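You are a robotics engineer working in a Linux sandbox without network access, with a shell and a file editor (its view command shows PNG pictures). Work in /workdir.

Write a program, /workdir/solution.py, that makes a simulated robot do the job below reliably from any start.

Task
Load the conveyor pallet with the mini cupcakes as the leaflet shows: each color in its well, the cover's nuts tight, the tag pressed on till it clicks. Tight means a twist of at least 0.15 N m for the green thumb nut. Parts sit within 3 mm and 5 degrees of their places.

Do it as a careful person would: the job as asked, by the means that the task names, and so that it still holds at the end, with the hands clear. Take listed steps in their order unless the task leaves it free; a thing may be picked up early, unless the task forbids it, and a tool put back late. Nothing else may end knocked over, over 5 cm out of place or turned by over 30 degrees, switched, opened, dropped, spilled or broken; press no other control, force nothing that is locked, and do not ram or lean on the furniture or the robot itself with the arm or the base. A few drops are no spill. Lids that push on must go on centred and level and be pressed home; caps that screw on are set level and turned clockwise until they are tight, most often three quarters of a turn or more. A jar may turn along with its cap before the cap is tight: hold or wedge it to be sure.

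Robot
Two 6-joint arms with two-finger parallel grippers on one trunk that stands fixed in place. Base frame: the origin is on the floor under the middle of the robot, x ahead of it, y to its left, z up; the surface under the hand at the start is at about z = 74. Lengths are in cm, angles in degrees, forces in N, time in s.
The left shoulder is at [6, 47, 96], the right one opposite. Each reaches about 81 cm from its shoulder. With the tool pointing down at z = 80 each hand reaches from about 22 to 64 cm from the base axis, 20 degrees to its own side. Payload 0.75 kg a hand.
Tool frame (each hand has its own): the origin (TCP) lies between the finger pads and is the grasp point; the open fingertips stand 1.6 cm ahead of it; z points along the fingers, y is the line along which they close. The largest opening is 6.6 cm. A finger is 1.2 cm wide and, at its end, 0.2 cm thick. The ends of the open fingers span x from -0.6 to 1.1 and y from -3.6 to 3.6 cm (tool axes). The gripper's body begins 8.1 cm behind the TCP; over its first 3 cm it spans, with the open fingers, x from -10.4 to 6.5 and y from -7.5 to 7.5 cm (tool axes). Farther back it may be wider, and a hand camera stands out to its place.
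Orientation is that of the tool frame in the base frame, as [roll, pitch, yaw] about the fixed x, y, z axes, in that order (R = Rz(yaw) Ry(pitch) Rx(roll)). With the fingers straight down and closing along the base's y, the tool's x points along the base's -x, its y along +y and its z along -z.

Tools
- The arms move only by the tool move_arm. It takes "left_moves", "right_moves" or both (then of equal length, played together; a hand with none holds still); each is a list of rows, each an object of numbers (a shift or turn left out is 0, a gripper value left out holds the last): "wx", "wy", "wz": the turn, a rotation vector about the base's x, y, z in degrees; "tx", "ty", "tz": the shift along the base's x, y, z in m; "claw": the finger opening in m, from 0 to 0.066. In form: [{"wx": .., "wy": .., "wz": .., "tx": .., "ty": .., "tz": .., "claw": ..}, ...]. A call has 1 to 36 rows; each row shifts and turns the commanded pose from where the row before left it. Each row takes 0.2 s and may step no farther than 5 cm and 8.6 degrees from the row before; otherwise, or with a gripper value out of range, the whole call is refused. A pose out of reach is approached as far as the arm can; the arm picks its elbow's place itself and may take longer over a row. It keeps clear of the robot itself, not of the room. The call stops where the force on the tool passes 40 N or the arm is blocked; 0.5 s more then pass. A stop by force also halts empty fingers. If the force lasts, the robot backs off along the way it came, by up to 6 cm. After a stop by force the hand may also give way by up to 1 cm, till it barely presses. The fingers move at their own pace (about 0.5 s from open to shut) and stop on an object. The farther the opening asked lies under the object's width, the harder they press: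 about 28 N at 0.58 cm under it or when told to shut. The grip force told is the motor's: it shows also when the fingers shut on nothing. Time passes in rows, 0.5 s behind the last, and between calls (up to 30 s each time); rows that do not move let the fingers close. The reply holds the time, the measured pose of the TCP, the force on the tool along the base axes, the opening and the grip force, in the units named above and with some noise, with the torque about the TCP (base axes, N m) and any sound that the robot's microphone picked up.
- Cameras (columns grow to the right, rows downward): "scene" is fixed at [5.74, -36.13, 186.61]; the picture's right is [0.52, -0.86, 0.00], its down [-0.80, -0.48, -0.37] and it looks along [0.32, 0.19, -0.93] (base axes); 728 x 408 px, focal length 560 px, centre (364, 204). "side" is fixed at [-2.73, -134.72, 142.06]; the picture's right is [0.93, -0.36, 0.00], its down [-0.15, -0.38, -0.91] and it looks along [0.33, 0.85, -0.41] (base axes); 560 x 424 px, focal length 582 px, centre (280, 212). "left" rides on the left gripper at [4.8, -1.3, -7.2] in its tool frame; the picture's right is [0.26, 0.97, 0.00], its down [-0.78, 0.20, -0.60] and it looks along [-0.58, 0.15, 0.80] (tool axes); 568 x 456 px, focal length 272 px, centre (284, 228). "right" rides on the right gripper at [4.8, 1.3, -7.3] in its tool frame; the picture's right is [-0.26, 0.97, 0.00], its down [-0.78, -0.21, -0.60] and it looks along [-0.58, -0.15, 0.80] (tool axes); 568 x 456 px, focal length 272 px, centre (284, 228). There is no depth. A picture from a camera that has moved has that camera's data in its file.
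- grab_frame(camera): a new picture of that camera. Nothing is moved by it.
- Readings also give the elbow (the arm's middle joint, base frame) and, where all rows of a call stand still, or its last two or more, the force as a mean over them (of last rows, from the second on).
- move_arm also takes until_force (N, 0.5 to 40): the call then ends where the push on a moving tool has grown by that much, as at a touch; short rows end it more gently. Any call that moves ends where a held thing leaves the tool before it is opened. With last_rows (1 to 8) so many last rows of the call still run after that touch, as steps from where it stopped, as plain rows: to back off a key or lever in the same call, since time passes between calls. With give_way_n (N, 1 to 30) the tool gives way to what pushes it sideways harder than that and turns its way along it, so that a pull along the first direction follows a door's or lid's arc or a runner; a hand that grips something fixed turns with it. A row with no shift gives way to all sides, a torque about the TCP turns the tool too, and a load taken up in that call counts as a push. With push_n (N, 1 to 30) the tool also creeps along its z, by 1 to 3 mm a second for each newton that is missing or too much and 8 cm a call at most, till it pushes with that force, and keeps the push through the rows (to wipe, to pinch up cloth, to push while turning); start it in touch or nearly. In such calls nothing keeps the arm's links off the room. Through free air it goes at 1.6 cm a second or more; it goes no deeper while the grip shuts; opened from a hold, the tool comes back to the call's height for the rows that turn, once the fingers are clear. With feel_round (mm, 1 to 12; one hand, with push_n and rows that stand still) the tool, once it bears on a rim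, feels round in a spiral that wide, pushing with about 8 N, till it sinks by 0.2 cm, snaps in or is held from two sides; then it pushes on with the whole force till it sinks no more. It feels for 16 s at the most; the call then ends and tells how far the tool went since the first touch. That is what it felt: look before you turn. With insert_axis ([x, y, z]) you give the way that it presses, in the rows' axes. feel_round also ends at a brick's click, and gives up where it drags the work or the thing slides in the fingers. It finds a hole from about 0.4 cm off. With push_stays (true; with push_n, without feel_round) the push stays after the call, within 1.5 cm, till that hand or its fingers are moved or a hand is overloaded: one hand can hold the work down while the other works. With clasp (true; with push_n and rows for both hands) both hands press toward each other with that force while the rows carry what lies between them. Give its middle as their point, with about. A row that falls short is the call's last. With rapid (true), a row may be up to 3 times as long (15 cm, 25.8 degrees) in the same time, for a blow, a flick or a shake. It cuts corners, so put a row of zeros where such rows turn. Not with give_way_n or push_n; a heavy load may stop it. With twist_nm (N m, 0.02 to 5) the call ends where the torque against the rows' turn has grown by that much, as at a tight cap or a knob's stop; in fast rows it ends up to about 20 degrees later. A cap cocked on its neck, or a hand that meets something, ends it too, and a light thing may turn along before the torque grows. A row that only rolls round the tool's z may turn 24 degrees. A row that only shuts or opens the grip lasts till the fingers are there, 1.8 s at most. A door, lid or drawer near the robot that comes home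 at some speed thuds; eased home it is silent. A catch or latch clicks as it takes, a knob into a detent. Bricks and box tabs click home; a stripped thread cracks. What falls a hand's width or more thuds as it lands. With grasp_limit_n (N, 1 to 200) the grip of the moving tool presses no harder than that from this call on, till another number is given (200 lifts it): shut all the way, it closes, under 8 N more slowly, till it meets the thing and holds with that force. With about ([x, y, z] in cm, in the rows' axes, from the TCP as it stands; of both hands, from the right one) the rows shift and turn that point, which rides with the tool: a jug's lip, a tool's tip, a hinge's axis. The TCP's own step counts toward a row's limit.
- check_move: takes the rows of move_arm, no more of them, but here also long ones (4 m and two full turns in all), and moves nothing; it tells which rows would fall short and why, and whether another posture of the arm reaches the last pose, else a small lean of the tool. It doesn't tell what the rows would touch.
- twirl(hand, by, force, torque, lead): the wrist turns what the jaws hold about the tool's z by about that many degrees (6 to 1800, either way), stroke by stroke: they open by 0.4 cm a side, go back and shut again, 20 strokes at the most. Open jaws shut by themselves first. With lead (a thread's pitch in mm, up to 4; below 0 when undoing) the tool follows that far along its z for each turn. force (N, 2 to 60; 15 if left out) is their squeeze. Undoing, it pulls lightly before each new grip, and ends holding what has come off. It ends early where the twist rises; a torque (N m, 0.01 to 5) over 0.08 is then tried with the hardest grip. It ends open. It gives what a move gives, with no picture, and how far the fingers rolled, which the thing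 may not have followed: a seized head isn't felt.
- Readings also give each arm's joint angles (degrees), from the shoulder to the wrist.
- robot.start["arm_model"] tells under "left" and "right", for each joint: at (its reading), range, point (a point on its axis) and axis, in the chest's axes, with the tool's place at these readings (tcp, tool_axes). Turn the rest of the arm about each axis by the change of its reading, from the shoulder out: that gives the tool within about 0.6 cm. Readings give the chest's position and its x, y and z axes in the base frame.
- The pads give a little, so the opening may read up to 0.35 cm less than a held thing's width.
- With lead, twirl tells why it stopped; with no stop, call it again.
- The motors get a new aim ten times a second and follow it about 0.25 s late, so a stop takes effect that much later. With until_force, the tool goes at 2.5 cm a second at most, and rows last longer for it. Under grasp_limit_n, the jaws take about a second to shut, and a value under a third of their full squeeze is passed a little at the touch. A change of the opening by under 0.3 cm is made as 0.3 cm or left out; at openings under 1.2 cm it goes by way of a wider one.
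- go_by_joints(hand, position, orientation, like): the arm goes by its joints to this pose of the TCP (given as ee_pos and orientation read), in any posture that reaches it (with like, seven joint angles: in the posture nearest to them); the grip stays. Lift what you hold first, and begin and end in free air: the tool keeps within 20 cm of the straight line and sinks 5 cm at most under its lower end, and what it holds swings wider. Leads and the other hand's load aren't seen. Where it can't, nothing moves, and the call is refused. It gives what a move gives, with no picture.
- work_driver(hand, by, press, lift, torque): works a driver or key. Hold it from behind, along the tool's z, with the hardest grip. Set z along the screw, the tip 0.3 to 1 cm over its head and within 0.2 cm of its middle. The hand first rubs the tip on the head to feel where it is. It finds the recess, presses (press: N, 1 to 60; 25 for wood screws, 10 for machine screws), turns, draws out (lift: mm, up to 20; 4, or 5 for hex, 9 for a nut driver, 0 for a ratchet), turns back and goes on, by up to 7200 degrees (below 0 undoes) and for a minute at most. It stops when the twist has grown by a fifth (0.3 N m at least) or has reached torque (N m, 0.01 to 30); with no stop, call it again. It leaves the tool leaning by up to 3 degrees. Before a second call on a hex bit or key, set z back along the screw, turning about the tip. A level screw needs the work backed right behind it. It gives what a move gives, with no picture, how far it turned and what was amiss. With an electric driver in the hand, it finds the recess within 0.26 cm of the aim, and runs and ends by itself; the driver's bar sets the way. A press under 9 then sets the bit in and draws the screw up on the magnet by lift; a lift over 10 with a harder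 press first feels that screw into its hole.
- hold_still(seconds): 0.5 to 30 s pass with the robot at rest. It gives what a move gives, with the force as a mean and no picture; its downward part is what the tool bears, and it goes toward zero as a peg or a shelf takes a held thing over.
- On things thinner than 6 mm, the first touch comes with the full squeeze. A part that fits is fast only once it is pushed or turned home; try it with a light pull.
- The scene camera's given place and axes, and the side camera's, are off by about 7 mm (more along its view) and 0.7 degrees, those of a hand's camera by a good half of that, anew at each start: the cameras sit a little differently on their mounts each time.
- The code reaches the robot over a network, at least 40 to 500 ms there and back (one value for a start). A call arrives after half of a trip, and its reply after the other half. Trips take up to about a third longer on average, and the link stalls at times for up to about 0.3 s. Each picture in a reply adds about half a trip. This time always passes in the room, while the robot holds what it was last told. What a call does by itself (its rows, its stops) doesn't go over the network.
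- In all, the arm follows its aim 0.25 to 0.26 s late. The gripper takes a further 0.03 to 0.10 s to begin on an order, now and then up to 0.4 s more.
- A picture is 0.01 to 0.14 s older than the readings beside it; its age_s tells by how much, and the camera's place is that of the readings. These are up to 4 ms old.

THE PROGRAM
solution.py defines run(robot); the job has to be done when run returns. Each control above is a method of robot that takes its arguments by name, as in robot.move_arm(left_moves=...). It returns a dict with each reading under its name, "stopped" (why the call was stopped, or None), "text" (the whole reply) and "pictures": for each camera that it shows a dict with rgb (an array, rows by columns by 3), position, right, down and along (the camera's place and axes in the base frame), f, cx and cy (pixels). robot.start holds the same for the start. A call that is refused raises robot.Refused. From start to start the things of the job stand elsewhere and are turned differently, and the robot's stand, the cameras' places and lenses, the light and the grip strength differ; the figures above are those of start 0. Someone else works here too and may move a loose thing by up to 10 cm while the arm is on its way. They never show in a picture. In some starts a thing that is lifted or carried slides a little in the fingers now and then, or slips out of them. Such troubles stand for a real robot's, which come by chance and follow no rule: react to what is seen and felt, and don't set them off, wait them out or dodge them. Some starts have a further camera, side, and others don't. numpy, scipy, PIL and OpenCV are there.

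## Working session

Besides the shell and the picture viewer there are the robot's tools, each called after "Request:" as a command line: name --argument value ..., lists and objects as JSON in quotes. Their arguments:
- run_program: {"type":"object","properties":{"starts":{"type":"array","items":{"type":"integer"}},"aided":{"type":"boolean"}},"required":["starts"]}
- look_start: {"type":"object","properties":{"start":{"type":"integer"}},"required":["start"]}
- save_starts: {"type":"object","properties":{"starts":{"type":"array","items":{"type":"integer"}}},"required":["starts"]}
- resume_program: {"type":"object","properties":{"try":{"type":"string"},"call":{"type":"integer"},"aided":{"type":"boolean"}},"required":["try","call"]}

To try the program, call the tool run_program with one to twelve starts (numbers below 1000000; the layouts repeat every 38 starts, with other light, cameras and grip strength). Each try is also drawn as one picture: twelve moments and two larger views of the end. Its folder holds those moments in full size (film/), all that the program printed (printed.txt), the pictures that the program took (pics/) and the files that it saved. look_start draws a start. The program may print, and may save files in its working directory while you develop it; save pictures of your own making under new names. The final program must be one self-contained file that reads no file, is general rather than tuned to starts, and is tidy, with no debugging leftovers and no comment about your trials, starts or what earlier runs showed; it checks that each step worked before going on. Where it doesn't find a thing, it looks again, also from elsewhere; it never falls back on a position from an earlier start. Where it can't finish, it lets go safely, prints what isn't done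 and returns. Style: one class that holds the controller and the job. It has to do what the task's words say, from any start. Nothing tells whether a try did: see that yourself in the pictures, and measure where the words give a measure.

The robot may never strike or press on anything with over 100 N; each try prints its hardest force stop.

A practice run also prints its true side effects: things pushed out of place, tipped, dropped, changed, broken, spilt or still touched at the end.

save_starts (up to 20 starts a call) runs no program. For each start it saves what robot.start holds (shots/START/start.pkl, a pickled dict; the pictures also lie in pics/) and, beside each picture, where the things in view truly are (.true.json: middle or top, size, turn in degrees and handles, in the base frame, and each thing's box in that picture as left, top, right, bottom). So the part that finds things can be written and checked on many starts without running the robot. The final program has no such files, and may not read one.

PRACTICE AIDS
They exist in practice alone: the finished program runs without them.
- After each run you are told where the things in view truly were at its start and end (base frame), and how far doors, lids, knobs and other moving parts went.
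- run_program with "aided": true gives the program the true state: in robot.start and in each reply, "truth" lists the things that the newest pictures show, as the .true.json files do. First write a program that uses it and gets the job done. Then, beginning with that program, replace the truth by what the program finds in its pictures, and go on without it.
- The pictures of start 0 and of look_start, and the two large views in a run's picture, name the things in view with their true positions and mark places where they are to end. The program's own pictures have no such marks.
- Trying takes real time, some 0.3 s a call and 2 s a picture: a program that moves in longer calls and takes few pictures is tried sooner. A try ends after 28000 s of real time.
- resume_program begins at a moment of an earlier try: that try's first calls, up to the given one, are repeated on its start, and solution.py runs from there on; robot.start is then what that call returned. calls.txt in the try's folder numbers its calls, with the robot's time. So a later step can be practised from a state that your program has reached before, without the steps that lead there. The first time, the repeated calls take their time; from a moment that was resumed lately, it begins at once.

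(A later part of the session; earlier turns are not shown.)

```bash
cd /workdir && cat src/48_room.py; cat e10.py exp_base.py mk.sh lg.sh wd.py
```

```text
# ---------------------------------------------------------------- grips and room for them

def grip_data(tips, pad, width, opening, squeeze):
    """How high over the part's underside the fingers end, and at which x and z of the tool they meet it."""
    return SimpleNamespace(tips=tips, pad=np.array([pad[0], 0, pad[1]]), width=width, opening=opening, squeeze=squeeze)


GRIPS = {
    "nest": grip_data(1.1, (0.3, 0.3), 1.15, 3.0, 200),
    "cover": grip_data(6.5, (0.3, 0.85), 3.05, 4.8, 200),
    "cupcake": grip_data(1.6, (0.3, 0.95), 4.05, 5.8, 4),
    "nut": grip_data(0.4, (0.2, 0.9), 2.6, 3.9, 15),
    "tag": grip_data(0.35, (0.25, 0.9), 2.25, 3.7, 15),
    "stud": grip_data(2.6, (0.3, 0.9), 0.55, 2.4, 200),
}
TIGHT, FIRM = 0.15, 26            # N m on a thumb nut, and N of a grip that can give twice as much
STROKE, TURN_LEAN, TURN_OPENING = 48, 4, 3.4      # degrees, degrees and cm that leave the fingers room beside the cover
HEADINGS = rad(np.arange(0, 360, 15))
LEANS = np.array([0, 6, 12, 18, 24, 30, 35, 39, 42, 45])
MOST_LEAN = {"nest": 36, "cupcake": 30, "cover": 36, "nut": 0, "tag": 18}      # degrees, when a part is seated


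def hold_for(kind, heading, lean):
    """The tool's pose in the axes of a part that it grips."""
    hold = tool_pose((0, 0, 0), heading, rad(lean)) @ frame(-GRIPS[kind].pad)
    return raised(hold, GRIPS[kind].tips - apply(hold, FINGER[0][0])[2])


def hand_points(opening):
    """Points on the fingers, the gripper's body, its camera and the wrist, in the tool's axes."""
    points = []
    for z in np.linspace(TIP, -6.5, 9):
        low, high, thick = (np.interp(z, (-4.3, TIP), ends) for ends in ((-2.8, -0.2), (2.9, 0.8), (2.3, 0.2)))
        points += [((low + high) / 2 + along * (high - low) * part, side * (opening / 2 + out), z)
                   for side in (-1, 1) for part, out in ((0.5, 0), (0.32, thick)) for along in (-1, 0, 1)]
    for *xs, half_y, near, far in ((-2.5, 2.5, 7.5, 7.5, 10.5), (2.5, 6.5, 3.5, 7.2, 11), (-11, -2.5, 3.2, 9.7, 14),
                                   (-4.5, 4.5, 4.5, 14, 23)):
        points += [(x, y * half_y, -z) for x in np.linspace(*xs, 4) for y in np.linspace(-1, 1, 5) for z in (near, far)]
    return np.array(points)


def footprint(kind):
    if kind == "leaflet":
        return flat_edge(rounded([(-21, 0, 0), (21, 0, 0), (21, 19, 0), (-21, 19, 0)], 1.5), 0)[0]
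    outline = {"pallet": PALLET_OUTLINE, "nest": PLATE_OUTLINE, "cover": PLATE_OUTLINE}.get(kind)
    return flat_edge(ring(0, 0, SOLIDS[kind][0][2]) if outline is None else outline, 0)[0][::3]


def gaps(poses, points, obstacles):
    """How near points that ride with the tool come, in any of the poses, to the table, the stand and each obstacle.
    The farther a point is from the fingertips, the less sure its place, and the more room it is given."""
    margins = np.clip(0.08 * norm(points - TIP * UP, axis=1) - 0.25, 0, 0.7)
    points = np.array([apply(pose, points) for pose in poses])
    bulk = np.array([apply(pose, BULK)[:, ::2] for pose in poses])
    found = [(points[..., 2] - TABLE - margins).min(), norm(np.maximum(bulk - STAND, 0), axis=-1).min() - 2.7]
    for kind, pose in obstacles:
        local = apply(inv(pose), points)
        sizes = np.abs(np.array(SOLIDS[kind]))
        near = (np.abs(local[..., :2]) < (sizes[:, :2] + sizes[:, 2:4]).max(0) + 3).all(-1)
        near &= local[..., 2] < sizes[:, 6].max() + 3
        if near.any():
            found.append((distance_to(SOLIDS[kind], local[near]) - np.broadcast_to(margins, near.shape)[near]).min())
    return np.array(found)


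def strain(hand, pose, opening, obstacles):
    """How awkward it is to come to the pose and leave it, straight up or along the fingers; inf if it can't be."""
    poses = [pose, raised(pose, 4), backed(pose, 9), raised(pose, 2), backed(pose, 2), backed(pose, 5)]
    if not all(reachable(hand, pose) for pose in poses[:3]):
        return np.inf
    room = gaps(poses, hand_points(opening), obstacles)
    if room.min() < 0.08:
        return np.inf
    stretch = max(0, norm(wrist_of(pose) - SHOULDER[hand]) - EASY_REACH)
    return 2 * (np.maximum(1.2 - room, 0) ** 2).sum() + stretch ** 2 + (inverse(hand, pose)[5] / rad(110)) ** 2


def lean_cost(lean):
    return lean / 30 + (lean / 25) ** 2


def least_lean(*poses):
    """Roughly the lean that it takes for one hand to reach all these places."""
    return min(max(lean_for(hand, pose) for pose in poses) for hand in HANDS)


def effort(kind, start, goal):
    """Roughly how hard it is to bring a part to its seat; much harder if one hand can't do it alone."""
    lean = least_lean(start, goal) * (1.7 if kind == "nest" else 1)
    if lean <= 0.9 * MOST_LEAN[kind]:
        return lean_cost(lean)
    if kind in ("nest", "cover"):
        return 10 + lean_cost(lean)
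    return 5 + lean_cost(least_lean(start)) + lean_cost(least_lean(goal))


def plan_carry(kind, start, goal, obstacles, seating=False, hands=HANDS, tried=()):
    """The easiest way for a hand to take a part at the start and set it down at the goal, or None.
    A round part may be set down turned by any angle, a plate by half a turn. It shuns headings tried in vain."""
    lengthwise = rad([0, 180])
    firsts = {"nest": lengthwise, "stud": HEADINGS[np.abs(np.sin(HEADINGS)) > 0.7]}.get(kind, HEADINGS)
    lasts = lengthwise if kind == "nut" and seating else firsts
    period = {"nest": np.pi, "cover": np.pi, "stud": 2 * np.pi}.get(kind)
    opening, best = GRIPS[kind].opening, SimpleNamespace(cost=np.inf)
    for lean in LEANS[LEANS <= (MOST_LEAN[kind] if seating else 90)]:
        for hand in hands:
            if lean_cost(lean) > best.cost or lean < max(lean_for(hand, start), lean_for(hand, goal)) - 8:
                continue
            taking = [strain(hand, start @ hold_for(kind, first, lean), opening, obstacles + [(kind, start)])
                      + 0.8 * sum(max(0, np.cos(yaw_of(start) + first - heading)) ** 4 for heading in tried)
                      for first in firsts]
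            for last in lasts if min(taking) < np.inf else ():
                setting = lean_cost(lean) + strain(hand, goal @ hold_for(kind, last, lean), opening, obstacles)
                for first, cost in zip(firsts, np.add(taking, setting)):
                    if cost < best.cost and not (period and abs(wrap(last - first, period)) > 0.01):
                        best = SimpleNamespace(cost=cost, hand=hand, hold=hold_for(kind, first, lean),
                                               turn=upright((0, 0, 0), last - first))
    return best if best.cost < np.inf else None


def sweep_gap(pallet, shift, points):
    """How near the pallet comes to each point as it slides by the shift."""
    places = points - np.linspace(0, 1, 9)[:, None, None] * shift
    return distance_to([(0, 0, 16, 7.8, 1.2, -9, 9)], apply(inv(pallet), places)).min(0)
def run(robot):
    s=Lab(robot)
    try:
        if s.attempt(s.get_ready) and all(s.attempt(s.fill, step) for step in STEPS[:3] for _ in step):
            home=s.pose(s.cover)
            def off():
                if s.cover.parent is None: return
                plan=plan_carry('cover',s.pose(s.cover),home,s.obstacles(s.cover))
                s.park(*HANDS); s.take(s.cover,plan); s.set_down(plan.hand,None,home@plan.turn); s.park(*HANDS)
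            for k in range(5):
                if not s.attempt(s.fill,STEPS[3]) or k==4: break
                s.cover.done=False; s.say('== OFF')
                if not s.attempt(off): break
                s.cover.tried.clear()
    finally: s.save()


import pickle,sys,time
TRIES=5
np.set_printoptions(suppress=True,precision=2,linewidth=200)
KIND={'conveyor pallet':'pallet','nest plate':'nest','clear cover':'cover','green thumb nut':'nut','orange tag':'tag'}
MID={'cupcake':2.7,'nut':.8,'tag':.9,'nest':1.8,'cover':3.9,'pallet':1.9}
class Lab(PalletLoader):
    def __init__(s,robot):
        s.log=[]; s.out=open('log.txt','w'); s.truth=robot.start.get('truth'); s.npic=0; s.last_fit=None
        super().__init__(robot)
    def say(s,*a): print(*a,file=s.out,flush=True)
    def where(s):
        f=sys._getframe(2); n=[]
        while f and len(n)<4:
            if f.f_code.co_name not in('move','follow','look','expect','<listcomp>','<genexpr>','grab','play','wrapped','observe'): n.append(f.f_code.co_name)
            f=f.f_back
        return '<'.join(n[:3])
    def grab(s,c):
        r=s.robot.grab_frame(camera=c); p=r['pictures'][c]; s.truth=r.get('truth'); s.npic+=1
        s.log.append(dict(cam=c,n=s.npic,tag=s.where(),clock=s.reply['clock'],pic={k:v for k,v in p.items() if k!='rgb'},truth=s.truth,fits=[],opening={h:s.opening(h) for h in HANDS}))
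        s.note(); return p
    def note(s):
        e=s.log[-1]; e.update(eye=s.pose(s.cameras[e['cam']]),tools={h:s.pose(h) for h in HANDS},things=[(t.kind,t.colour,s.pose(t)) for t in s.things])
    def off(s,t):
        T=[a for a in s.truth or [] if KIND.get(a['name'],'cupcake' if 'mini' in a['name'] else None)==t.kind and (not t.colour or t.colour in a['name'])]
        if not T: return ''
        m=apply(s.pose(t),[0,0,MID[t.kind]]); a=min(T,key=lambda a:norm(m-a['centre']))
        return 'true %s tilt %s off %s'%(a['centre'],a['tilt'],m-a['centre'])
    def observe(s,c,p,t):
        f=super().observe(c,p,t); l=s.last_fit; e=s.log[-1]
        M=s.relation(t,t.parent)[0] if t.parent else None
        s.say('   #%d'%s.npic,e['tag'].split('<')[0],c,name_of(t),'ok' if f else 'BAD',*(('p%.2f l%d s%.0f'%(l.part,l.length,l.surprise),) if l else ()),s.off(t),*(('rel',M[:3,3],'tl %.1f'%np.degrees(np.arccos(min(1,s.pose(t)[2,2])))) if t.parent else ()))
        e['fits'].append((t.kind,f,l and (l.edge.pixels.astype(np.float32),l.good,None))); s.note()
        return f
    def play(s,rows,**o):
        try: return super().play(rows,**o)
        finally:
            r=s.reply
            if r['stopped'] or r.get('heard') or 'heard' in r['text']: s.say('!!! t%.0f'%r['clock'],s.where(),r['stopped'],r.get('heard'),[l for l in r['text'].split('\n') if 'heard' in l])
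    def follow(s,paths,free=False,**o):
        r=super().follow(paths,free,**o)
        for h,ps in paths.items():
            e=pose_error(ps[-1],s.pose(h)); s.say('t%.0f'%r['clock'],s.where(),h,ps[-1][:3,3],'err',e[:3],np.degrees(e[3:]).round(1),'F',r[h+'_ft_force'],'w',r[h+'_grip_width'],'push %d'%s.arms[h].push if s.arms[h].push else '')
        return r
    def close_on(s,h,k):
        try: super().close_on(h,k)
        finally: s.say('GRIP',h,k,s.opening(h),s.reply[h+'_grasp_force'])
    def turn_nut(s,h,q):
        super().turn_nut(h,q); s.say('ROLL',h,'(48, 4, %d)'%(25 if q>20 else 15),s.reply[h+'_moment'][2],'w',s.opening(h))
    def is_tight(s,h):
        q=s.arms[h].joints[5]; m=super().is_tight(h); s.say('TEST',h,m,'rolled %.0f'%np.degrees(s.arms[h].joints[5]-q),s.opening(h),s.reply[h+'_grasp_force']); return m
    def withdraw(s): s.say('== WITHDRAW'); super().withdraw()
    def attempt(s,step,*a):
        for again in range(TRIES):
            try:
                if again and step!=s.withdraw: s.withdraw(); s.survey()
                step(*a); return True
            except (RuntimeError,s.robot.Refused) as m:
                print(f"At {s.reply['clock']:.0f} s: {m}"); s.say('== MISHAP',m)
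        return False
    def save(s): pickle.dump(s.log,open('log.pkl','wb'))
def traced(name):
    def wrapped(s,*a,**k):
        s.say('== %s t%.0f'%(name,s.reply['clock']),*[name_of(x) if hasattr(x,'kind') else '%s lean %.0f cost %.1f'%(x.hand,np.degrees(np.arccos(-x.hold[2,2])),x.cost) if hasattr(x,'hold') else x if isinstance(x,np.ndarray) else '' for x in a])
        try: return getattr(PalletLoader,name)(s,*a,**k)
        except Exception as e: s.say('== FAILED',name,repr(e)); raise
    setattr(Lab,name,wrapped)
for n in 'survey calibrate take put_aside slide fit_plate seat_cupcake screw_on press_on'.split(): traced(n)
def run(robot):
    s=Lab(robot)
    try: s.work()
    finally: s.save()
#!/bin/bash
(python3 labsrc.py; cat exp_base.py $1) > solution.py
# lg.sh dir pattern before after [nth]
grep -n -E "$2" runs/$1/log.txt | sed -n "${5:-1}p" | cut -d: -f1 | (read n; sed -n "$((n-$3)),$((n+$4))p" runs/$1/log.txt) | sed -E 's/ +/ /g; s/\[ /[/g; s/ \]/]/g; s/<fill//; s/<attempt//' | cut -c1-175
from tools import *
import re
for d in sorted(glob.glob('runs/%s_*'%sys.argv[1]+'')):
    L=pickle.load(open(d+'/log.pkl','rb')); txt=open(d+'/log.txt').read().split('\n'); out=[]
    cur=None
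    for l in txt:
        if l.startswith('== take') and ('cover' in l or 'nest' in l):
            cur=dict(h=l.split()[4],what=l.split()[3],lean=l.split()[6],w=0,e=[],d=[]); out.append(cur)
        elif l.startswith('== take'): cur=None
        if cur is None: continue
        if re.match(r't\d+ wiggle_on',l): cur['w']+=1
        if 'settle<wiggle_on' in l: cur['e'].append(norm([float(x) for x in re.search(r'err \[([^\]]*)\]',l).group(1).split()]))
        m=re.match(r'\s+#(\d+) ear_height',l)
        if m: cur['d'].append(norm(wrist_of(L[int(m.group(1))-1]['tools'][cur['h']])-SHOULDER[cur['h']]))
    print(d[5:],' | '.join('%s %s l%s d%.1f n%d e%.2f'%(c['what'],c['h'][0],c['lean'],np.median(c['d']),c['w'],np.mean(c['e'] or [0])) for c in out if c['d']))
```

```bash
cd /workdir && python wd.py 034; for s in 47 48 46 1010; do echo == $s; cat runs/034_start$s/printed.txt | head -20; done
```

```text
034_start1001 nest r l6 d57.4 n1 e0.24 | cover l l24 d58.2 n1 e0.18
034_start1004 nest r l6 d56.8 n1 e0.33 | cover l l18 d58.8 n1 e0.22 | cover l l18 d59.1 n1 e0.15 | cover l l18 d58.7 n1 e0.15 | cover l l18 d59.0 n1 e0.06 | cover l l18 d59.0 n1 e0.14
034_start1008 nest r l0 d55.9 n1 e0.15 | cover l l24 d59.5 n1 e0.02
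034_start1010 nest r l0 d57.9 n1 e0.20 | cover l l12 d59.2 n2 e0.70 | cover l l18 d58.2 n1 e0.13
034_start29 nest r l0 d56.3 n2 e0.09 | cover l l24 d59.3 n1 e0.24 | cover l l24 d59.4 n1 e0.23 | cover l l24 d59.4 n1 e0.26 | cover l l24 d59.3 n1 e0.21
034_start46 nest r l0 d58.5 n1 e0.14 | cover l l18 d58.3 n1 e0.27
034_start47 nest r l0 d55.3 n1 e0.18 | cover l l18 d57.7 n3 e0.15 | cover l l18 d58.4 n3 e0.21 | cover l l18 d57.4 n1 e0.16 | cover l l18 d57.6 n1 e0.14
034_start48 nest r l0 d57.5 n0 e0.00 | nest r l0 d57.1 n1 e0.02 | cover l l24 d58.5 n1 e0.31 | cover l l24 d58.7 n3 e0.33 | cover l l24 d59.0 n3 e0.30 | cover l l24 d58.2 n3 e0.31 | cover l l24 d58.6 n1 e0.12 | cover l l24 d58.7 n2 e0.31
== 47
At 565 s: the cover doesn't go on
At 674 s: the cover doesn't go on
At 898 s: the cover has slid down in the fingers
At 970 s: can't find the cover
At 1012 s: can't find the cover
At 1055 s: can't find the cover
At 1097 s: can't find the cover
== 48
At 185 s: the pallet isn't where it should be
At 718 s: the cover doesn't go on
At 1005 s: the cover isn't where it should be
== 46
At 460 s: stopped in row 4 (left hand): the held thing left the tool; the commanded pose is now the measured one
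At 550 s: stopped in row 6 (left hand): the held thing left the tool; the commanded pose is now the measured one
At 579 s: the cover isn't where it should be
At 607 s: the cover isn't where it should be
At 636 s: the cover isn't where it should be
At 664 s: the cover isn't where it should be
== 1010
At 77 s: the brown cupcake isn't where it should be
At 672 s: the left hand doesn't get to its place
At 773 s: the cover isn't where it should be
At 799 s: the cover isn't where it should be
At 824 s: the cover isn't where it should be
At 849 s: the cover isn't where it should be
At 877 s: the cover isn't where it should be
```

```bash
cd /workdir && bash lg.sh 034_start47 MISHAP 45 12 1; echo ------; bash lg.sh 034_start1001 MISHAP 12 25 1
```

```text
t524 settle<wiggle_on<fit_plate left [40.9 -4.73 86.56] err [-0.09 0.06 -0.01] [0.1 0.1 -0.1] F [1.4, -3.4, -2.9] w 3.04 
t525 settle<wiggle_on<fit_plate left [40.9 -4.73 86.56] err [-0.08 0.05 0.04] [0.1 0.1 -0.1] F [7.7, -10.3, -1.7] w 3.04 
t527 settle<wiggle_on<fit_plate left [40.9 -4.73 86.56] err [-0.03 0. 0.17] [0. 0. -0.2] F [6.8, -8.3, -2.3] w 3.04 
 #105 ear_height left pallet ok p0.99 l228 s0 true [41.2, -5.0, 75.9] tilt 0 off [-0.41 0.29 -0.01]
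 #105 ear_height left nest ok p0.64 l462 s5 true [41.1, -4.9, 77.8] tilt 0 off [0.09 0.09 0.04] rel [0.14 0.35 2.05] tl 0.5
 #106 ear_height right pallet ok p0.95 l379 s1 true [41.2, -5.0, 75.9] tilt 0 off [-0.34 0.35 -0.01]
 #106 ear_height right nest ok p0.71 l672 s1 true [41.1, -4.9, 77.8] tilt 0 off [-0.27 0.33 0.04] rel [-0.09 -0.01 2.05] tl 0.5
 #106 ear_height right cover ok p0.81 l495 s3 true [41.1, -5.0, 81.8] tilt 0 off [-0.23 0.36 0.07] rel [2.61 -0.09 8.01] tl 0.4
t534 wiggle_on<fit_plate left [40.9 -4.8 85.57] err [-0.1 0.14 -0.75] [0.7 0.5 -0.1] F [-0.7, 1.4, -0.4] w 3.04 
 #107 ear_height left pallet ok p0.96 l230 s16 true [41.2, -5.0, 75.9] tilt 0 off [-0.29 0.33 -0.01]
 #107 ear_height left nest ok p0.64 l420 s3 true [41.1, -4.9, 77.8] tilt 0 off [-0.22 0.33 0.04] rel [-0.1 -0.01 2.05] tl 0.5
 #108 ear_height right pallet ok p0.94 l369 s1 true [41.2, -5.0, 75.9] tilt 0 off [-0.31 0.33 -0.01]
 #108 ear_height right nest ok p0.71 l683 s0 true [41.1, -4.9, 77.8] tilt 0 off [-0.23 0.32 0.04] rel [-0.09 -0.01 2.05] tl 0.5
 #108 ear_height right cover ok p0.93 l499 s9 true [41.2, -5.2, 81.8] tilt 1 off [-0.22 0.3 0.06] rel [2.55 0.02 7.96] tl 0.8
t537 settle<wiggle_on<fit_plate left [40.77 -4.82 86.5] err [0.03 -0.14 -0.01] [-0.4 -0.2 -0.3] F [-1.3, 1.4, -2.4] w 3.04 
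t539 settle<wiggle_on<fit_plate left [40.77 -4.82 86.5] err [0.01 0.03 -0.09] [0.1 -0. 0.1] F [4.4, -5.2, -2.3] w 3.04 
t540 settle<wiggle_on<fit_plate left [40.77 -4.82 86.5] err [-0.05 0.09 -0.2] [0.2 0.1 0.1] F [4.8, -6.8, -1.0] w 3.04 
t542 settle<wiggle_on<fit_plate left [40.77 -4.82 86.5] err [0.07 -0.05 0.03] [-0.1 -0.1 0.1] F [3.0, -2.5, -2.8] w 3.04 
 #109 ear_height left pallet BAD p0.92 l224 s28 true [41.2, -5.0, 75.9] tilt 0 off [-0.31 0.33 -0.01]
 #109 ear_height left nest ok p0.83 l308 s5 true [41.1, -4.9, 77.8] tilt 0 off [-0.16 0.02 0.04] rel [0.2 0.08 2.04] tl 0.5
 #110 ear_height right pallet ok p0.95 l382 s0 true [41.2, -5.0, 75.9] tilt 0 off [-0.31 0.33 -0.01]
 #110 ear_height right nest BAD p0.50 l661 s16 true [41.1, -4.9, 77.8] tilt 0 off [-0.16 0.02 0.04] rel [0.2 0.08 2.05] tl 0.5
 #110 ear_height right cover ok p0.93 l481 s1 true [41.1, -5.0, 82.0] tilt 1 off [-0.26 0.16 0.12] rel [2.31 -0.02 8.] tl 0.8
t550 wiggle_on<fit_plate left [40.67 -4.54 85.48] err [0.19 0.3 -0.61] [0.7 0. 0.] F [-7.8, 9.9, -2.4] w 3.04 
 #111 ear_height left pallet ok p1.00 l225 s1 true [41.2, -5.0, 75.9] tilt 0 off [-0.62 0.16 -0.01]
 #111 ear_height left nest ok p0.74 l530 s1 true [41.1, -4.9, 77.8] tilt 0 off [-0.12 0.18 0.04] rel [-0.2 0.41 2.04] tl 0.5
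 #112 ear_height right pallet ok p0.93 l377 s1 true [41.2, -5.0, 75.9] tilt 0 off [-0.33 0.33 -0.01]
 #112 ear_height right nest ok p0.74 l686 s1 true [41.1, -4.9, 77.8] tilt 0 off [-0.26 0.31 0.04] rel [-0.08 -0.02 2.04] tl 0.5
 #112 ear_height right cover ok p0.91 l474 s9 true [40.8, -4.9, 81.5] tilt 2 off [-0.22 0.11 0.14] rel [2.42 -0.05 8.] tl 0.1
t553 settle<wiggle_on<fit_plate left [40.74 -4.69 86.5] err [0.16 0.11 0.19] [0.1 -0.2 -0.] F [0.5, -1.3, -4.2] w 3.04 
t555 settle<wiggle_on<fit_plate left [40.74 -4.69 86.5] err [0.1 0.14 -0.05] [0.1 0. 0.] F [3.1, -2.9, -1.5] w 3.04 
t556 settle<wiggle_on<fit_plate left [40.74 -4.69 86.5] err [0.1 0.12 0.09] [0.1 0.1 0.3] F [8.7, -11.9, -1.2] w 3.04 
t558 settle<wiggle_on<fit_plate left [40.74 -4.69 86.5] err [0.06 0.05 0.04] [-0.1 0.1 0.2] F [5.4, -5.9, -1.2] w 3.04 
 #113 ear_height left pallet ok p0.98 l224 s1 true [41.2, -5.0, 75.9] tilt 0 off [-0.33 0.33 -0.01]
 #113 ear_height left nest ok p0.82 l363 s5 true [41.1, -4.9, 77.8] tilt 0 off [-0.03 -0.23 0.03] rel [0.44 0.25 2.04] tl 0.5
 #114 ear_height right pallet ok p0.91 l399 s0 true [41.2, -5.0, 75.9] tilt 0 off [-0.34 0.33 -0.01]
 #114 ear_height right nest ok p0.72 l685 s1 true [41.1, -4.9, 77.8] tilt 0 off [-0.26 0.32 0.03] rel [-0.09 -0.02 2.04] tl 0.5
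 #114 ear_height right cover ok p0.96 l493 s7 true [41.0, -5.0, 81.8] tilt 1 off [-0.23 0.28 0.18] rel [2.39 -0.1 8.07] tl 0.6
t565 wiggle_on<fit_plate left [40.9 -4.49 85.57] err [0.1 0.17 -0.3] [0.2 -0. 0.2] F [5.6, -7.5, -1.5] w 3.04 
 #115 ear_height left pallet ok p1.00 l235 s5 true [41.2, -5.0, 75.9] tilt 0 off [-0.34 0.33 -0.01]
 #115 ear_height left nest BAD p0.57 l406 s1 true [41.1, -4.9, 77.8] tilt 0 off [-0.26 0.32 0.03] rel [-0.09 -0.02 2.04] tl 0.5
 #116 ear_height right pallet ok p0.99 l374 s0 true [41.2, -5.0, 75.9] tilt 0 off [-0.33 0.33 -0.01]
 #116 ear_height right nest ok p0.76 l678 s0 true [41.1, -4.9, 77.8] tilt 0 off [-0.26 0.32 0.03] rel [-0.09 -0.02 2.04] tl 0.5
 #116 ear_height right cover ok p0.97 l493 s1 true [41.1, -4.9, 81.2] tilt 2 off [-0.28 0.12 0.25] rel [2.09 -0.11 8.04] tl 2.0
== FAILED fit_plate RuntimeError("the cover doesn't go on")
== MISHAP the cover doesn't go on
== WITHDRAW
t570 rise<withdraw<withdraw right [32.15 -18.84 91.83] err [0.06 -0.01 0.12] [0. 0.1 -0.4] F [-0.6, -1.7, -0.7] w 6.6 
t575 travel<park<withdraw right [1. -19.5 100.] err [0.16 0.15 0.04] [0.4 -0.1 -0.5] F [0.3, -1.8, -2.5] w 6.6 
t577 rise<withdraw<withdraw left [40.76 -4.67 89.77] err [0.09 -0.07 0.34] [-0.4 -0.4 0.1] F [-5.8, 7.3, -5.2] w 3.04 
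t584 travel<withdraw<withdraw left [38.54 34.1 84.31] err [0.17 -0.19 -0.02] [0.2 0.3 -0.1] F [-0.3, 0.8, -1.3] w 3.04 
 #117 withdraw left cover ok p0.84 l772 s18 true [38.7, 34.1, 79.8] tilt 1 off [-0.4 0.33 0.09] rel [2.19 0.05 8.06] tl 0.8
t588 lower<withdraw<withdraw left [38.62 34.08 82.36] err [0.12 0.01 -0.19] [0.2 0.2 -0.1] F [1.9, -1.0, -2.0] w 3.04 
t591 rise<withdraw<withdraw left [38.48 34.05 87.54] err [0.31 -0.05 -0.07] [0.2 0.1 0.1] F [-2.7, 0.7, -0.9] w 4.85 
t595 travel<park<withdraw left [1. 19.5 100.] err [-0.13 -0.34 0.09] [-0. -0.1 -0.2] F [1.3, 2.9, -3.1] w 4.85 
== survey t595
 #118 search scene pallet ok p1.00 l369 s1 true [41.2, -5.0, 75.9] tilt 0 off [-0.36 0.32 -0.01]
 #118 search scene leaflet ok p1.00 l242 s0 
------
t712 lower<fit_plate left [46.38 -4.6 85.29] err [0.07 0.06 -0.] [0.1 0.7 0.4] F [0.3, -0.8, -1.3] w 3.05 
t716 rise<fit_plate left [46.2 -4.67 92.25] err [0.11 -0.07 -0.56] [0.1 0. -0.2] F [-8.5, 10.1, -3.1] w 4.75 
 #132 check_seat right pallet ok p0.98 l435 s1 true [46.4, -4.9, 75.9] tilt 0 off [-0.11 0.2 -0.01]
 #132 check_seat right nest ok p0.91 l673 s1 true [46.3, -5.0, 77.8] tilt 0 off [-0.06 0.24 0.01] rel [0.04 -0.05 2.02] tl 0.5
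 #132 check_seat right cover ok p0.76 l466 s7 true [46.3, -4.9, 80.5] tilt 0 off [0.1 0.26 -0.1] rel [-0.07 0.15 2.51] tl 0.6
== OFF
t722 travel<park<off left [1. 19.5 100.] err [0.03 0.06 -0.21] [0.3 -0. 0.2] F [0.1, 1.2, -0.5] w 4.75 
t726 travel<park<off right [1. -19.5 100.] err [-0.3 0.24 -0.08] [0.2 0.1 0.] F [1.3, -3.9, -2.2] w 6.6 
== take t726 cover left lean 24 cost 3.7
t732 travel<reach_for<take left [44.87 -1.28 93.11] err [0.13 0.02 -0.18] [0.1 0.1 -0.1] F [-7.0, 8.3, -2.0] w 4.75 
 #133 reach_for left cover BAD p0.50 l179 s1 true [46.3, -4.9, 80.5] tilt 0 off [0.1 0.26 -0.1] rel [-0.07 0.15 2.51] tl 0.6
== FAILED take RuntimeError("the cover isn't where it should be")
== MISHAP the cover isn't where it should be
== WITHDRAW
t736 rise<withdraw<withdraw left [44.81 -1.34 97.35] err [-0.06 0.07 0.02] [0.2 0.1 -0.1] F [0.7, -0.8, -0.3] w 5.95 
t742 travel<park<withdraw left [1. 19.5 100.] err [0.21 -0.1 -0.28] [0.1 0.1 0.1] F [0.1, 3.2, -0.7] w 5.95 
== survey t742
t747 travel<aim_camera<recheck right [44.04 -7.24 92.61] err [-0.06 0.01 -0.11] [0.1 0.1 -0.] F [-0.6, 0.3, 0.1] w 6.6 
 #134 recheck right pallet ok p1.00 l541 s0 true [46.4, -4.9, 75.9] tilt 0 off [-0.11 0.2 -0.01]
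 #134 recheck right nest ok p0.77 l643 s3 true [46.3, -5.0, 77.8] tilt 0 off [-0.07 0.24 0.01] rel [0.05 -0.06 2.02] tl 0.4
 #134 recheck right cover ok p0.63 l332 s6 true [46.3, -4.9, 80.5] tilt 0 off [0.07 0.23 -0.03] rel [-0.06 0.09 2.58] tl 0.5
t753 travel<park<recheck right [1. -19.5 100.] err [0.02 0.14 -0.01] [-0.1 0.1 0.1] F [1.1, 0.3, -0.5] w 6.6 
 #135 search scene pallet ok p1.00 l366 s0 true [46.4, -4.9, 75.9] tilt 0 off [-0.1 0.2 -0.01]
 #135 search scene leaflet ok p1.00 l236 s0 
 #135 search scene green nut ok p1.00 l30 s0 true [36.0, -18.9, 74.8] tilt 0 off [-0.05 0.1 0.]
 #135 search scene green nut ok p1.00 l30 s0 true [29.0, -3.5, 74.8] tilt 0 off [-0.03 0.26 0.]
 #135 search scene orange tag ok p1.00 l28 s0 true [44.1, -36.7, 74.9] tilt 0 off [-0.05 0.02 0.]
== take t753 cover left lean 24 cost 3.8
t760 travel<reach_for<take left [44.92 -1.33 93.19] err [-0.01 0.17 0.35] [-0. 0. 0.1] F [0.6, -0.5, -0.5] w 4.75 
 #136 reach_for left cover ok p0.60 l132 s1 true [46.3, -4.9, 80.5] tilt 0 off [0.06 0.23 -0.04] rel [-0.05 0.09 2.58] tl 0.4
t762 reach_for<take<off left [45.62 -2.97 89.06] err [-0.3 0.02 0.03] [0.3 0. -0.1] F [7.2, -8.5, 1.3] w 4.75 
 #137 reach_for left cover BAD p0.34 l202 s0 true [46.3, -4.9, 80.5] tilt 0 off [0.06 0.23 -0.04] rel [-0.05 0.09 2.58] tl 0.4
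== FAILED take RuntimeError("the cover isn't where it should be")
== MISHAP the cover isn't where it should be
== WITHDRAW
t766 rise<withdraw<withdraw left [45.92 -3.01 92.98] err [0.06 0.04 0.39] [-0. -0.2 0.] F [4.4, -7.4, 0.2] w 5.95 
t772 travel<park<withdraw left [1. 19.5 100.] err [-0.07 0.37 -0.29] [0.1 0. -0.1] F [-0.8, -1.7, 2.3] w 5.95 
== survey t772
```

```bash
cd /workdir && ls runs | sed 's/_start.*//' | uniq -c | tail -12; echo; grep -h "check_seat .* cover" runs/03[0134]_*/log.txt | sed -E 's/ +/ /g' | awk '{print $5,$6,$7,$8}' | sort -k2 | head -20; echo; grep -h "recheck .* cover" runs/03[0134]_*/log.txt | sed -E 's/ +/ /g' | cut -c1-150 | head -50
```

```text
      1 023
      6 024
      2 025
      3 026
     12 027
      6 028
      1 029
     12 030
     12 031
     12 032
      4 033
      8 034

ok p0.76 l466 s7
ok p0.81 l450 s6
ok p0.82 l422 s4
ok p0.83 l240 s3
ok p0.83 l515 s4
ok p0.85 l465 s4
ok p0.85 l490 s3
ok p0.86 l464 s3
ok p0.86 l519 s4
ok p0.87 l510 s4
ok p0.87 l515 s5
ok p0.87 l529 s4
ok p0.88 l449 s5
ok p0.88 l492 s3
ok p0.90 l501 s1
ok p0.90 l509 s2
ok p0.90 l523 s3
ok p0.90 l524 s3
ok p0.91 l505 s2
ok p0.92 l461 s3

 #134 recheck right cover ok p0.63 l332 s6 true [46.3, -4.9, 80.5] tilt 0 off [ 0.07 0.23 -0.03] rel [-0.06 0.09 2.58] tl 0.5
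 #138 recheck right cover BAD p0.56 l310 s3 true [46.3, -4.9, 80.5] tilt 0 off [ 0.06 0.23 -0.04] rel [-0.05 0.08 2.58] tl 0.4
 #139 recheck right cover ok p0.62 l467 s1 true [46.3, -4.9, 80.5] tilt 0 off [ 0.05 0.22 -0.01] rel [-0.04 0.08 2.6 ] tl 0.4
 #142 recheck right cover BAD p0.58 l301 s3 true [46.3, -4.9, 80.5] tilt 0 off [ 0.05 0.22 -0.01] rel [-0.04 0.07 2.6 ] tl 0.4
 #143 recheck right cover ok p0.79 l477 s4 true [46.3, -4.9, 80.5] tilt 0 off [0.04 0.21 0.01] rel [-0.03 0.07 2.62] tl 0.3
 #146 recheck right cover ok p0.67 l294 s3 true [46.3, -4.9, 80.5] tilt 0 off [0.04 0.22 0.02] rel [-0.04 0.06 2.63] tl 0.3
 #108 recheck right cover ok p0.76 l258 s5 true [43.9, -7.2, 80.5] tilt 0 off [0.62 0.53 0.04] rel [-0.17 0.09 2.64] tl 0.4
 #113 recheck right cover ok p0.79 l258 s1 true [43.9, -7.2, 80.5] tilt 0 off [0.61 0.54 0.03] rel [-0.18 0.09 2.64] tl 0.4
 #118 recheck right cover ok p0.76 l281 s2 true [43.9, -7.2, 80.5] tilt 0 off [0.59 0.53 0.04] rel [-0.17 0.08 2.65] tl 0.4
 #123 recheck right cover ok p0.77 l268 s0 true [43.9, -7.2, 80.5] tilt 0 off [0.59 0.53 0.04] rel [-0.17 0.08 2.65] tl 0.5
 #148 recheck right cover ok p0.91 l226 s15 true [42.7, -2.9, 80.5] tilt 0 off [-0.15 0.24 -0.13] rel [-0.03 0.13 2.48] tl 0.6
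 #151 recheck right cover ok p0.85 l277 s9 true [42.7, -2.9, 80.5] tilt 0 off [-0.13 0.21 -0.12] rel [0. 0.15 2.49] tl 0.6
 #154 recheck right cover ok p0.83 l275 s3 true [42.7, -2.9, 80.5] tilt 0 off [-0.13 0.21 -0.11] rel [0.01 0.16 2.5 ] tl 0.6
 #157 recheck right cover ok p0.93 l277 s3 true [42.7, -2.9, 80.5] tilt 0 off [-0.12 0.2 -0.1 ] rel [0.02 0.16 2.51] tl 0.6
 #187 recheck right cover ok p0.77 l204 s2 true [45.0, -6.7, 80.5] tilt 0 off [ 0.07 -0.31 -0.05] rel [0.05 0.15 2.57] tl 0.3
 #191 recheck right cover ok p0.70 l217 s1 true [45.0, -6.7, 80.5] tilt 0 off [ 0.05 -0.3 -0.04] rel [0.04 0.14 2.57] tl 0.3
 #195 recheck right cover ok p0.70 l224 s1 true [45.0, -6.7, 80.5] tilt 0 off [ 0.04 -0.29 -0.04] rel [0.04 0.13 2.58] tl 0.3
 #199 recheck right cover ok p0.69 l237 s0 true [45.0, -6.7, 80.5] tilt 0 off [ 0.03 -0.29 -0.04] rel [0.03 0.13 2.58] tl 0.3
 #120 recheck right cover ok p0.98 l201 s1 true [45.3, -3.6, 80.5] tilt 0 off [-0.55 0.05 0. ] rel [-0.01 0.16 2.61] tl 1.8
 #125 recheck right cover ok p0.78 l219 s10 true [45.3, -3.6, 80.5] tilt 0 off [-0.42 -0.16 -0.35] rel [0.24 0.22 2.26] tl 1.3
 #130 recheck right cover ok p0.81 l219 s3 true [45.3, -3.6, 80.5] tilt 0 off [-0.43 -0.15 -0.25] rel [0.26 0.23 2.37] tl 1.8
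 #135 recheck right cover ok p0.84 l209 s2 true [45.3, -3.6, 80.5] tilt 0 off [-0.43 -0.14 -0.22] rel [0.26 0.23 2.39] tl 2.1
 #183 recheck right cover BAD p0.37 l297 s6 true [40.7, -4.8, 81.8] tilt 10 off [ 0.16 0.09 -1.32] rel [-0.04 -0.02 2.59] tl 0.3
 #184 recheck right cover BAD p0.36 l187 s4 true [40.7, -4.8, 81.8] tilt 10 off [ 0.15 0.09 -1.32] rel [-0.04 -0.02 2.59] tl 0.3
 #198 recheck right cover ok p0.88 l264 s4 true [45.1, -6.7, 80.5] tilt 0 off [ 0.27 0.64 -0.02] rel [0.07 0.08 2.59] tl 0.3
```

```bash
cd /workdir && bash lg.sh 034_start47 MISHAP 12 25 3; echo; bash lg.sh 034_start48 MISHAP 14 3 1; cat labsrc.py v.py
```

```text
== take t881 cover left lean 18 cost 2.8
t886 travel<reach_for<take left [40.28 -2.02 93.48] err [0.15 0.01 -0.02] [-0.1 -0.3 0.2] F [-6.6, 9.2, -2.2] w 4.76 
 #178 reach_for left cover ok p1.00 l102 s0 true [41.2, -4.9, 80.5] tilt 0 off [-0.34 0.19 -0.03] rel [-0.04 -0.01 2.58] tl 0.3
t889 reach_for<take<off left [40.57 -3.39 89.21] err [-0.3 -0.04 0.01] [0.1 0.3 -0.1] F [-1.4, 2.4, -2.3] w 4.76 
 #179 reach_for left cover ok p1.00 l93 s1 true [41.2, -4.9, 80.5] tilt 0 off [-0.34 0.18 -0.02] rel [-0.04 -0.02 2.59] tl 0.3
t891 reach_for<take<off left [40.85 -4.75 84.94] err [-0.08 0.01 -0.41] [0.2 0.3 0.2] F [-7.3, 9.5, 0.2] w 4.76 
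 #180 reach_for left cover ok p0.64 l107 s0 true [41.2, -4.9, 80.5] tilt 0 off [-0.34 0.19 -0.02] rel [-0.04 -0.02 2.59] tl 0.3
t893 settle<reach_for<take left [40.85 -4.74 84.93] err [-0.04 -0.02 -0.02] [-0. -0. 0.2] F [-3.3, 4.5, -1.3] w 4.76 
GRIP left cover 3.08 29.1
t898 take<off left [40.88 -4.73 87.95] err [0.04 -0.09 0.84] [-0.5 -0.2 -0.] F [2.6, -4.2, -3.5] w 3.08 
 #181 watch left cover ok p0.73 l172 s5 true [41.1, -4.9, 82.7] tilt 1 off [-0.23 0.01 -1.06] rel [2.79 -0.41 8.91] tl 6.8
== FAILED take RuntimeError('the cover has slid down in the fingers')
== MISHAP the cover has slid down in the fingers
== WITHDRAW
t901 rise<withdraw<withdraw left [40.84 -4.64 91.11] err [-0.02 0.08 0.49] [-0.3 -0.2 -0.1] F [3.5, -4.1, -2.5] w 3.08 
t905 travel<withdraw<withdraw left [40.22 -4.22 87.89] err [0.18 -0.02 0.13] [-0.3 -0.1 0.1] F [-1.3, 1.4, -2.6] w 3.08 
 #182 withdraw left cover BAD p0.16 l432 s2 true [40.9, -4.7, 83.4] tilt 8 off [-0.24 0.03 -1.06] rel [2.79 -0.41 8.91] tl 0.4
t908 lower<withdraw<withdraw left [40.23 -4.22 85.89] err [0.05 0.3 -0.29] [0.5 0.3 0.1] F [-0.9, 2.4, 1.1] w 3.08 
t911 rise<withdraw<withdraw left [40.15 -4.52 91.18] err [-0.08 0.13 -0.03] [0.4 0.1 -0.3] F [3.2, -4.0, -0.2] w 4.78 
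t915 travel<park<withdraw left [1. 19.5 100.] err [0.03 0.04 -0.19] [0.3 -0.1 -0.] F [-0.4, -1.6, 0.2] w 4.78 
== survey t915
t920 travel<aim_camera<recheck right [38. -7.31 92.54] err [-0.03 0.13 -0.15] [-0.1 -0.1 -0.1] F [-2.7, -2.7, -1.2] w 6.6 
 #183 recheck right pallet ok p0.96 l349 s1 true [41.2, -5.0, 75.9] tilt 0 off [-0.31 0.25 -0.01]
 #183 recheck right nest ok p0.69 l547 s1 true [41.1, -4.9, 77.8] tilt 0 off [-0.24 0.22 0.03] rel [-0.07 -0.03 2.05] tl 0.4
 #183 recheck right cover BAD p0.37 l297 s6 true [40.7, -4.8, 81.8] tilt 10 off [0.16 0.09 -1.32] rel [-0.04 -0.02 2.59] tl 0.3
t923 travel<aim_camera<recheck right [34.67 -11.34 90.26] err [-0.07 -0.11 -0.04] [-0.3 0.2 -0.1] F [1.8, 0.2, -1.8] w 6.6 
 #184 recheck right pallet ok p0.96 l376 s7 true [41.2, -5.0, 75.9] tilt 0 off [-0.32 0.26 -0.01]
 #184 recheck right nest ok p0.61 l531 s0 true [41.1, -4.9, 77.8] tilt 0 off [-0.25 0.23 0.03] rel [-0.07 -0.03 2.05] tl 0.4
 #184 recheck right cover BAD p0.36 l187 s4 true [40.7, -4.8, 81.8] tilt 10 off [0.15 0.09 -1.32] rel [-0.04 -0.02 2.59] tl 0.3
t928 travel<park<recheck right [1. -19.5 100.] err [0.05 0.04 0.1] [0.2 0.2 0.2] F [-0.1, -1.1, -0.4] w 6.6 
 #185 search scene pallet ok p0.86 l369 s0 true [41.2, -5.0, 75.9] tilt 0 off [-0.33 0.26 -0.01]
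 #185 search scene leaflet ok p1.00 l242 s0 
 #185 search scene green nut ok p1.00 l31 s0 true [47.2, 14.5, 74.8] tilt 0 off [-0.4 0.33 0.]
 #185 search scene green nut ok p1.00 l32 s0 true [28.2, -13.9, 74.8] tilt 0 off [-0.39 0.21 0.]
 #185 search scene orange tag ok p1.00 l29 s0 true [41.5, -30.1, 74.9] tilt 0 off [-0.22 0.16 0.]
t932 travel<aim_camera<survey left [27.68 17.53 100.09] err [0.04 0.1 0.07] [0.1 0.2 -0.] F [1.0, -0.1, 0.4] w 4.78 
t935 travel<aim_camera<survey left [45.64 12.3 100.09] err [0.11 -0.02 -0.21] [-0. 0.1 0.1] F [-7.5, 6.6, -3.7] w 4.78 
t938 travel<aim_camera<survey left [44.49 33.57 100.09] err [-0.07 0.08 -0.16] [0.1 0. -0.2] F [-1.2, 0.0, -0.5] w 4.78 

t164 reach_for<take<fetch right [46.06 -44.71 81.28] err [0.03 0.05 0.05] [-0.1 -0. -0.] F [-1.6, 0.4, -0.2] w 3.02 
 #28 reach_for right nest ok p0.99 l1221 s1 true [45.6, -45.4, 75.8] tilt 0 off [0.15 0.69 0.]
t167 reach_for<take<fetch right [46.05 -44.72 76.78] err [0.03 0.03 -0.03] [-0.1 -0.1 -0.1] F [-1.7, 0.0, -0.6] w 3.02 
 #29 reach_for right nest ok p0.92 l1217 s1 true [45.6, -45.4, 75.8] tilt 0 off [0.09 0.68 0.]
GRIP right nest 1.14 32.9
t172 take<fetch<fit_plate right [45.98 -44.76 79.84] err [0.02 0.02 0.11] [0.1 -0.2 -0.1] F [-2.0, 0.4, -1.6] w 1.14 
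 #30 watch right nest ok p0.99 l894 s0 true [45.6, -45.5, 78.7] tilt 0 off [0.08 0.7 0.] rel [0.28 -0.04 2.83] tl 0.2
t180 travel<fit_plate right [45.01 -5.46 83.33] err [-0.1 0.08 0.27] [0.3 0.1 0.1] F [9.4, 10.5, -2.7] w 1.12 
t185 travel<aim_camera<fit_plate left [35.76 7.95 86.26] err [0.08 -0.4 -0.2] [-0. -0.2 -0.1] F [-1.2, 1.4, 0.4] w 6.56 
 #31 ear_height right pallet BAD true [45.1, -6.7, 75.9] tilt 0 off [-0.04 0.95 -0.]
 #31 ear_height right nest ok p0.96 l924 s4 true [45.3, -6.7, 81.3] tilt 0 off [-0.17 0.84 0.13] rel [0.3 -0.01 3.45] tl 0.2
 #32 ear_height left pallet BAD p0.60 l487 s2 true [45.1, -6.7, 75.9] tilt 0 off [-0.04 0.95 -0.]
 #32 ear_height left nest ok p0.87 l1533 s2 true [45.3, -6.7, 81.3] tilt 0 off [-0.15 0.79 0.07] rel [0.3 -0.02 3.46] tl 0.4
== FAILED fit_plate RuntimeError("the pallet isn't where it should be")
== MISHAP the pallet isn't where it should be
== WITHDRAW
t190 rise<withdraw<withdraw left [35.66 8.17 90.53] err [0.11 -0.2 0.13] [-0.2 -0.1 0.1] F [-1.7, 4.0, -1.1] w 6.56 
t195 travel<park<withdraw left [1. 19.5 100.] err [0.11 0.09 0.05] [-0.3 -0.1 0.] F [-0.7, -1.6, -0.9] w 6.56 
import glob
def source():
    t=''.join(open(f).read() for f in sorted(glob.glob('/workdir/src/*.py')))
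    a='        if fit is None or fit.length < 25:\n'; assert t.count(a)==1
    t=t.replace(a,'        self.last_fit = fit\n'+a)
    a='part=edge.length @ good / edge.length.sum())'; assert t.count(a)==1
    return t.replace(a,a[:-1]+', edge=edge, miss=miss - rows @ step, good=good, bias=step[6])')
if __name__=='__main__': print(source())
# v.py out.png cols [raw] run:n,n ...
from tools import *
a=sys.argv[1:]; out,cols=a[0],int(a[1]); raw='raw' in a; ims=[]
for x in a[2:]:
    if ':' not in x: continue
    r,ns=x.split(':'); L=rl(r)
    for n in ns.split(','):
        e=px(L[int(n)])
        if raw: e['fits']=[]
        ims.append(overlay(e,1,.8,r[-7:]+' #'+n))
sheet(ims,cols,out)
```

```bash
cd /workdir && grep -H "left the tool" runs/*/log.txt | grep '!!!' | sed -E 's/ +/ /g' | cut -c1-170; echo; cat runs/0{27,28,30,31,32}_*/printed.txt | sed -E 's/^At [0-9]+ s: //; s/row [0-9]+//' | sort | uniq -c | sort -rn | head -40
```

```text
runs/021_start10/log.txt:!!! t378 take<fetch<seat_cupcake stopped in row 4 (left hand): the held thing left the tool; the commanded pose is now the measured one None []
runs/021_start10/log.txt:!!! t549 take<fetch<fit_plate stopped in row 5 (left hand): the held thing left the tool; the commanded pose is now the measured one None []
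runs/024_start10/log.txt:!!! t257 grip<close_on<close_on stopped in row 1 (right hand): the held thing left the tool; the commanded pose is now the measured one None []
runs/024_start10/log.txt:!!! t281 take<fetch<seat_cupcake stopped in row 1 (right hand): the held thing left the tool; the commanded pose is now the measured one None []
runs/024_start10/log.txt:!!! t387 grip<close_on<close_on stopped in row 1 (right hand): the held thing left the tool; the commanded pose is now the measured one None []
runs/024_start10/log.txt:!!! t460 grip<close_on<close_on stopped in row 1 (right hand): the held thing left the tool; the commanded pose is now the measured one None []
runs/024_start10/log.txt:!!! t488 grip<close_on<close_on stopped in row 1 (right hand): the held thing left the tool; the commanded pose is now the measured one None []
runs/024_start10/log.txt:!!! t577 settle<hover<set_down stopped in row 4 (left hand): the held thing left the tool; the commanded pose is now the measured one None []
runs/024_start10/log.txt:!!! t578 rise<withdraw<withdraw stopped in row 1 (left hand): the held thing left the tool; the commanded pose is now the measured one None []
runs/024_start12/log.txt:!!! t485 take<fetch<seat_cupcake stopped in row 4 (right hand): the held thing left the tool; the commanded pose is now the measured one None []
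runs/024_start24/log.txt:!!! t221 take<fetch<seat_cupcake stopped in row 2 (right hand): the held thing left the tool; the commanded pose is now the measured one None []
runs/024_start24/log.txt:!!! t254 grip<close_on<close_on stopped in row 1 (right hand): the held thing left the tool; the commanded pose is now the measured one None []
runs/024_start5/log.txt:!!! t170 grip<close_on<close_on stopped in row 1 (right hand): the held thing left the tool; the commanded pose is now the measured one None []
runs/024_start5/log.txt:!!! t205 grip<close_on<close_on stopped in row 1 (right hand): the held thing left the tool; the commanded pose is now the measured one None []
runs/024_start5/log.txt:!!! t234 grip<close_on<close_on stopped in row 1 (right hand): the held thing left the tool; the commanded pose is now the measured one None []
runs/024_start9/log.txt:!!! t126 grip<close_on<close_on stopped in row 1 (right hand): the held thing left the tool; the commanded pose is now the measured one None []
runs/024_start9/log.txt:!!! t163 grip<close_on<close_on stopped in row 1 (right hand): the held thing left the tool; the commanded pose is now the measured one None []
runs/024_start9/log.txt:!!! t198 grip<close_on<close_on stopped in row 1 (right hand): the held thing left the tool; the commanded pose is now the measured one None []
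runs/027_start5/log.txt:!!! t195 travel<withdraw<withdraw stopped in row 30 (right hand): the held thing left the tool; the commanded pose is now the measured one None []
runs/030_start35/log.txt:!!! t750 take<fetch<fit_plate stopped in row 6 (left hand): the held thing left the tool; the commanded pose is now the measured one None []
runs/033_start1004/log.txt:!!! t282 travel<fit_plate<fill stopped in row 6 (right hand): the held thing left the tool; the commanded pose is now the measured one None []
runs/034_start46/log.txt:!!! t460 travel<fit_plate<fill stopped in row 4 (left hand): the held thing left the tool; the commanded pose is now the measured one None []
runs/034_start46/log.txt:!!! t550 take<off<attempt stopped in row 6 (left hand): the held thing left the tool; the commanded pose is now the measured one None []

     43 The pallet is loaded.
     11 the tag hasn't clicked
      8 the white cupcake isn't where it should be
      8 the nut doesn't get tight
      8 the green nut isn't where it should be
      4 no hand can bring the green nut to its place
      4 []
      3 the left hand doesn't get to its place
      3 the cover doesn't go down
      3 the brown cupcake isn't where it should be
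      3 the brown cupcake has shifted in the fingers
      2 the pink cupcake isn't where it should be
      2 the orange tag isn't where it should be
      2 the nest isn't where it should be
      2 the cover doesn't go on
      2 stopped in  (right hand): the held thing left the tool; the commanded pose is now the measured one
      2 Not done: orange tag
      1 the right hand doesn't get to its place
      1 the pink cupcake has shifted in the fingers
      1 the orange tag doesn't go on
      1 the nut isn't on its stud
      1 the nest has shifted in the fingers
      1 the nest doesn't go over the studs
      1 the cover isn't where it should be
      1 stopped in  (right hand): the force on the tool passed its limit at 40 N (the readings are from after the stop); the commanded pose is now the measured one
      1 stopped in  (left hand): the held thing left the tool; the commanded pose is now the measured one
      1 ['green nut', 'orange tag']
      1 ['green nut', 'green nut', 'orange tag']
      1 Not done: white cupcake, pink cupcake, cover, green nut, green nut, orange tag
      1 Not done: green nut, orange tag
      1 Not done: brown cupcake, pink cupcake, cover, green nut, green nut, orange tag
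```

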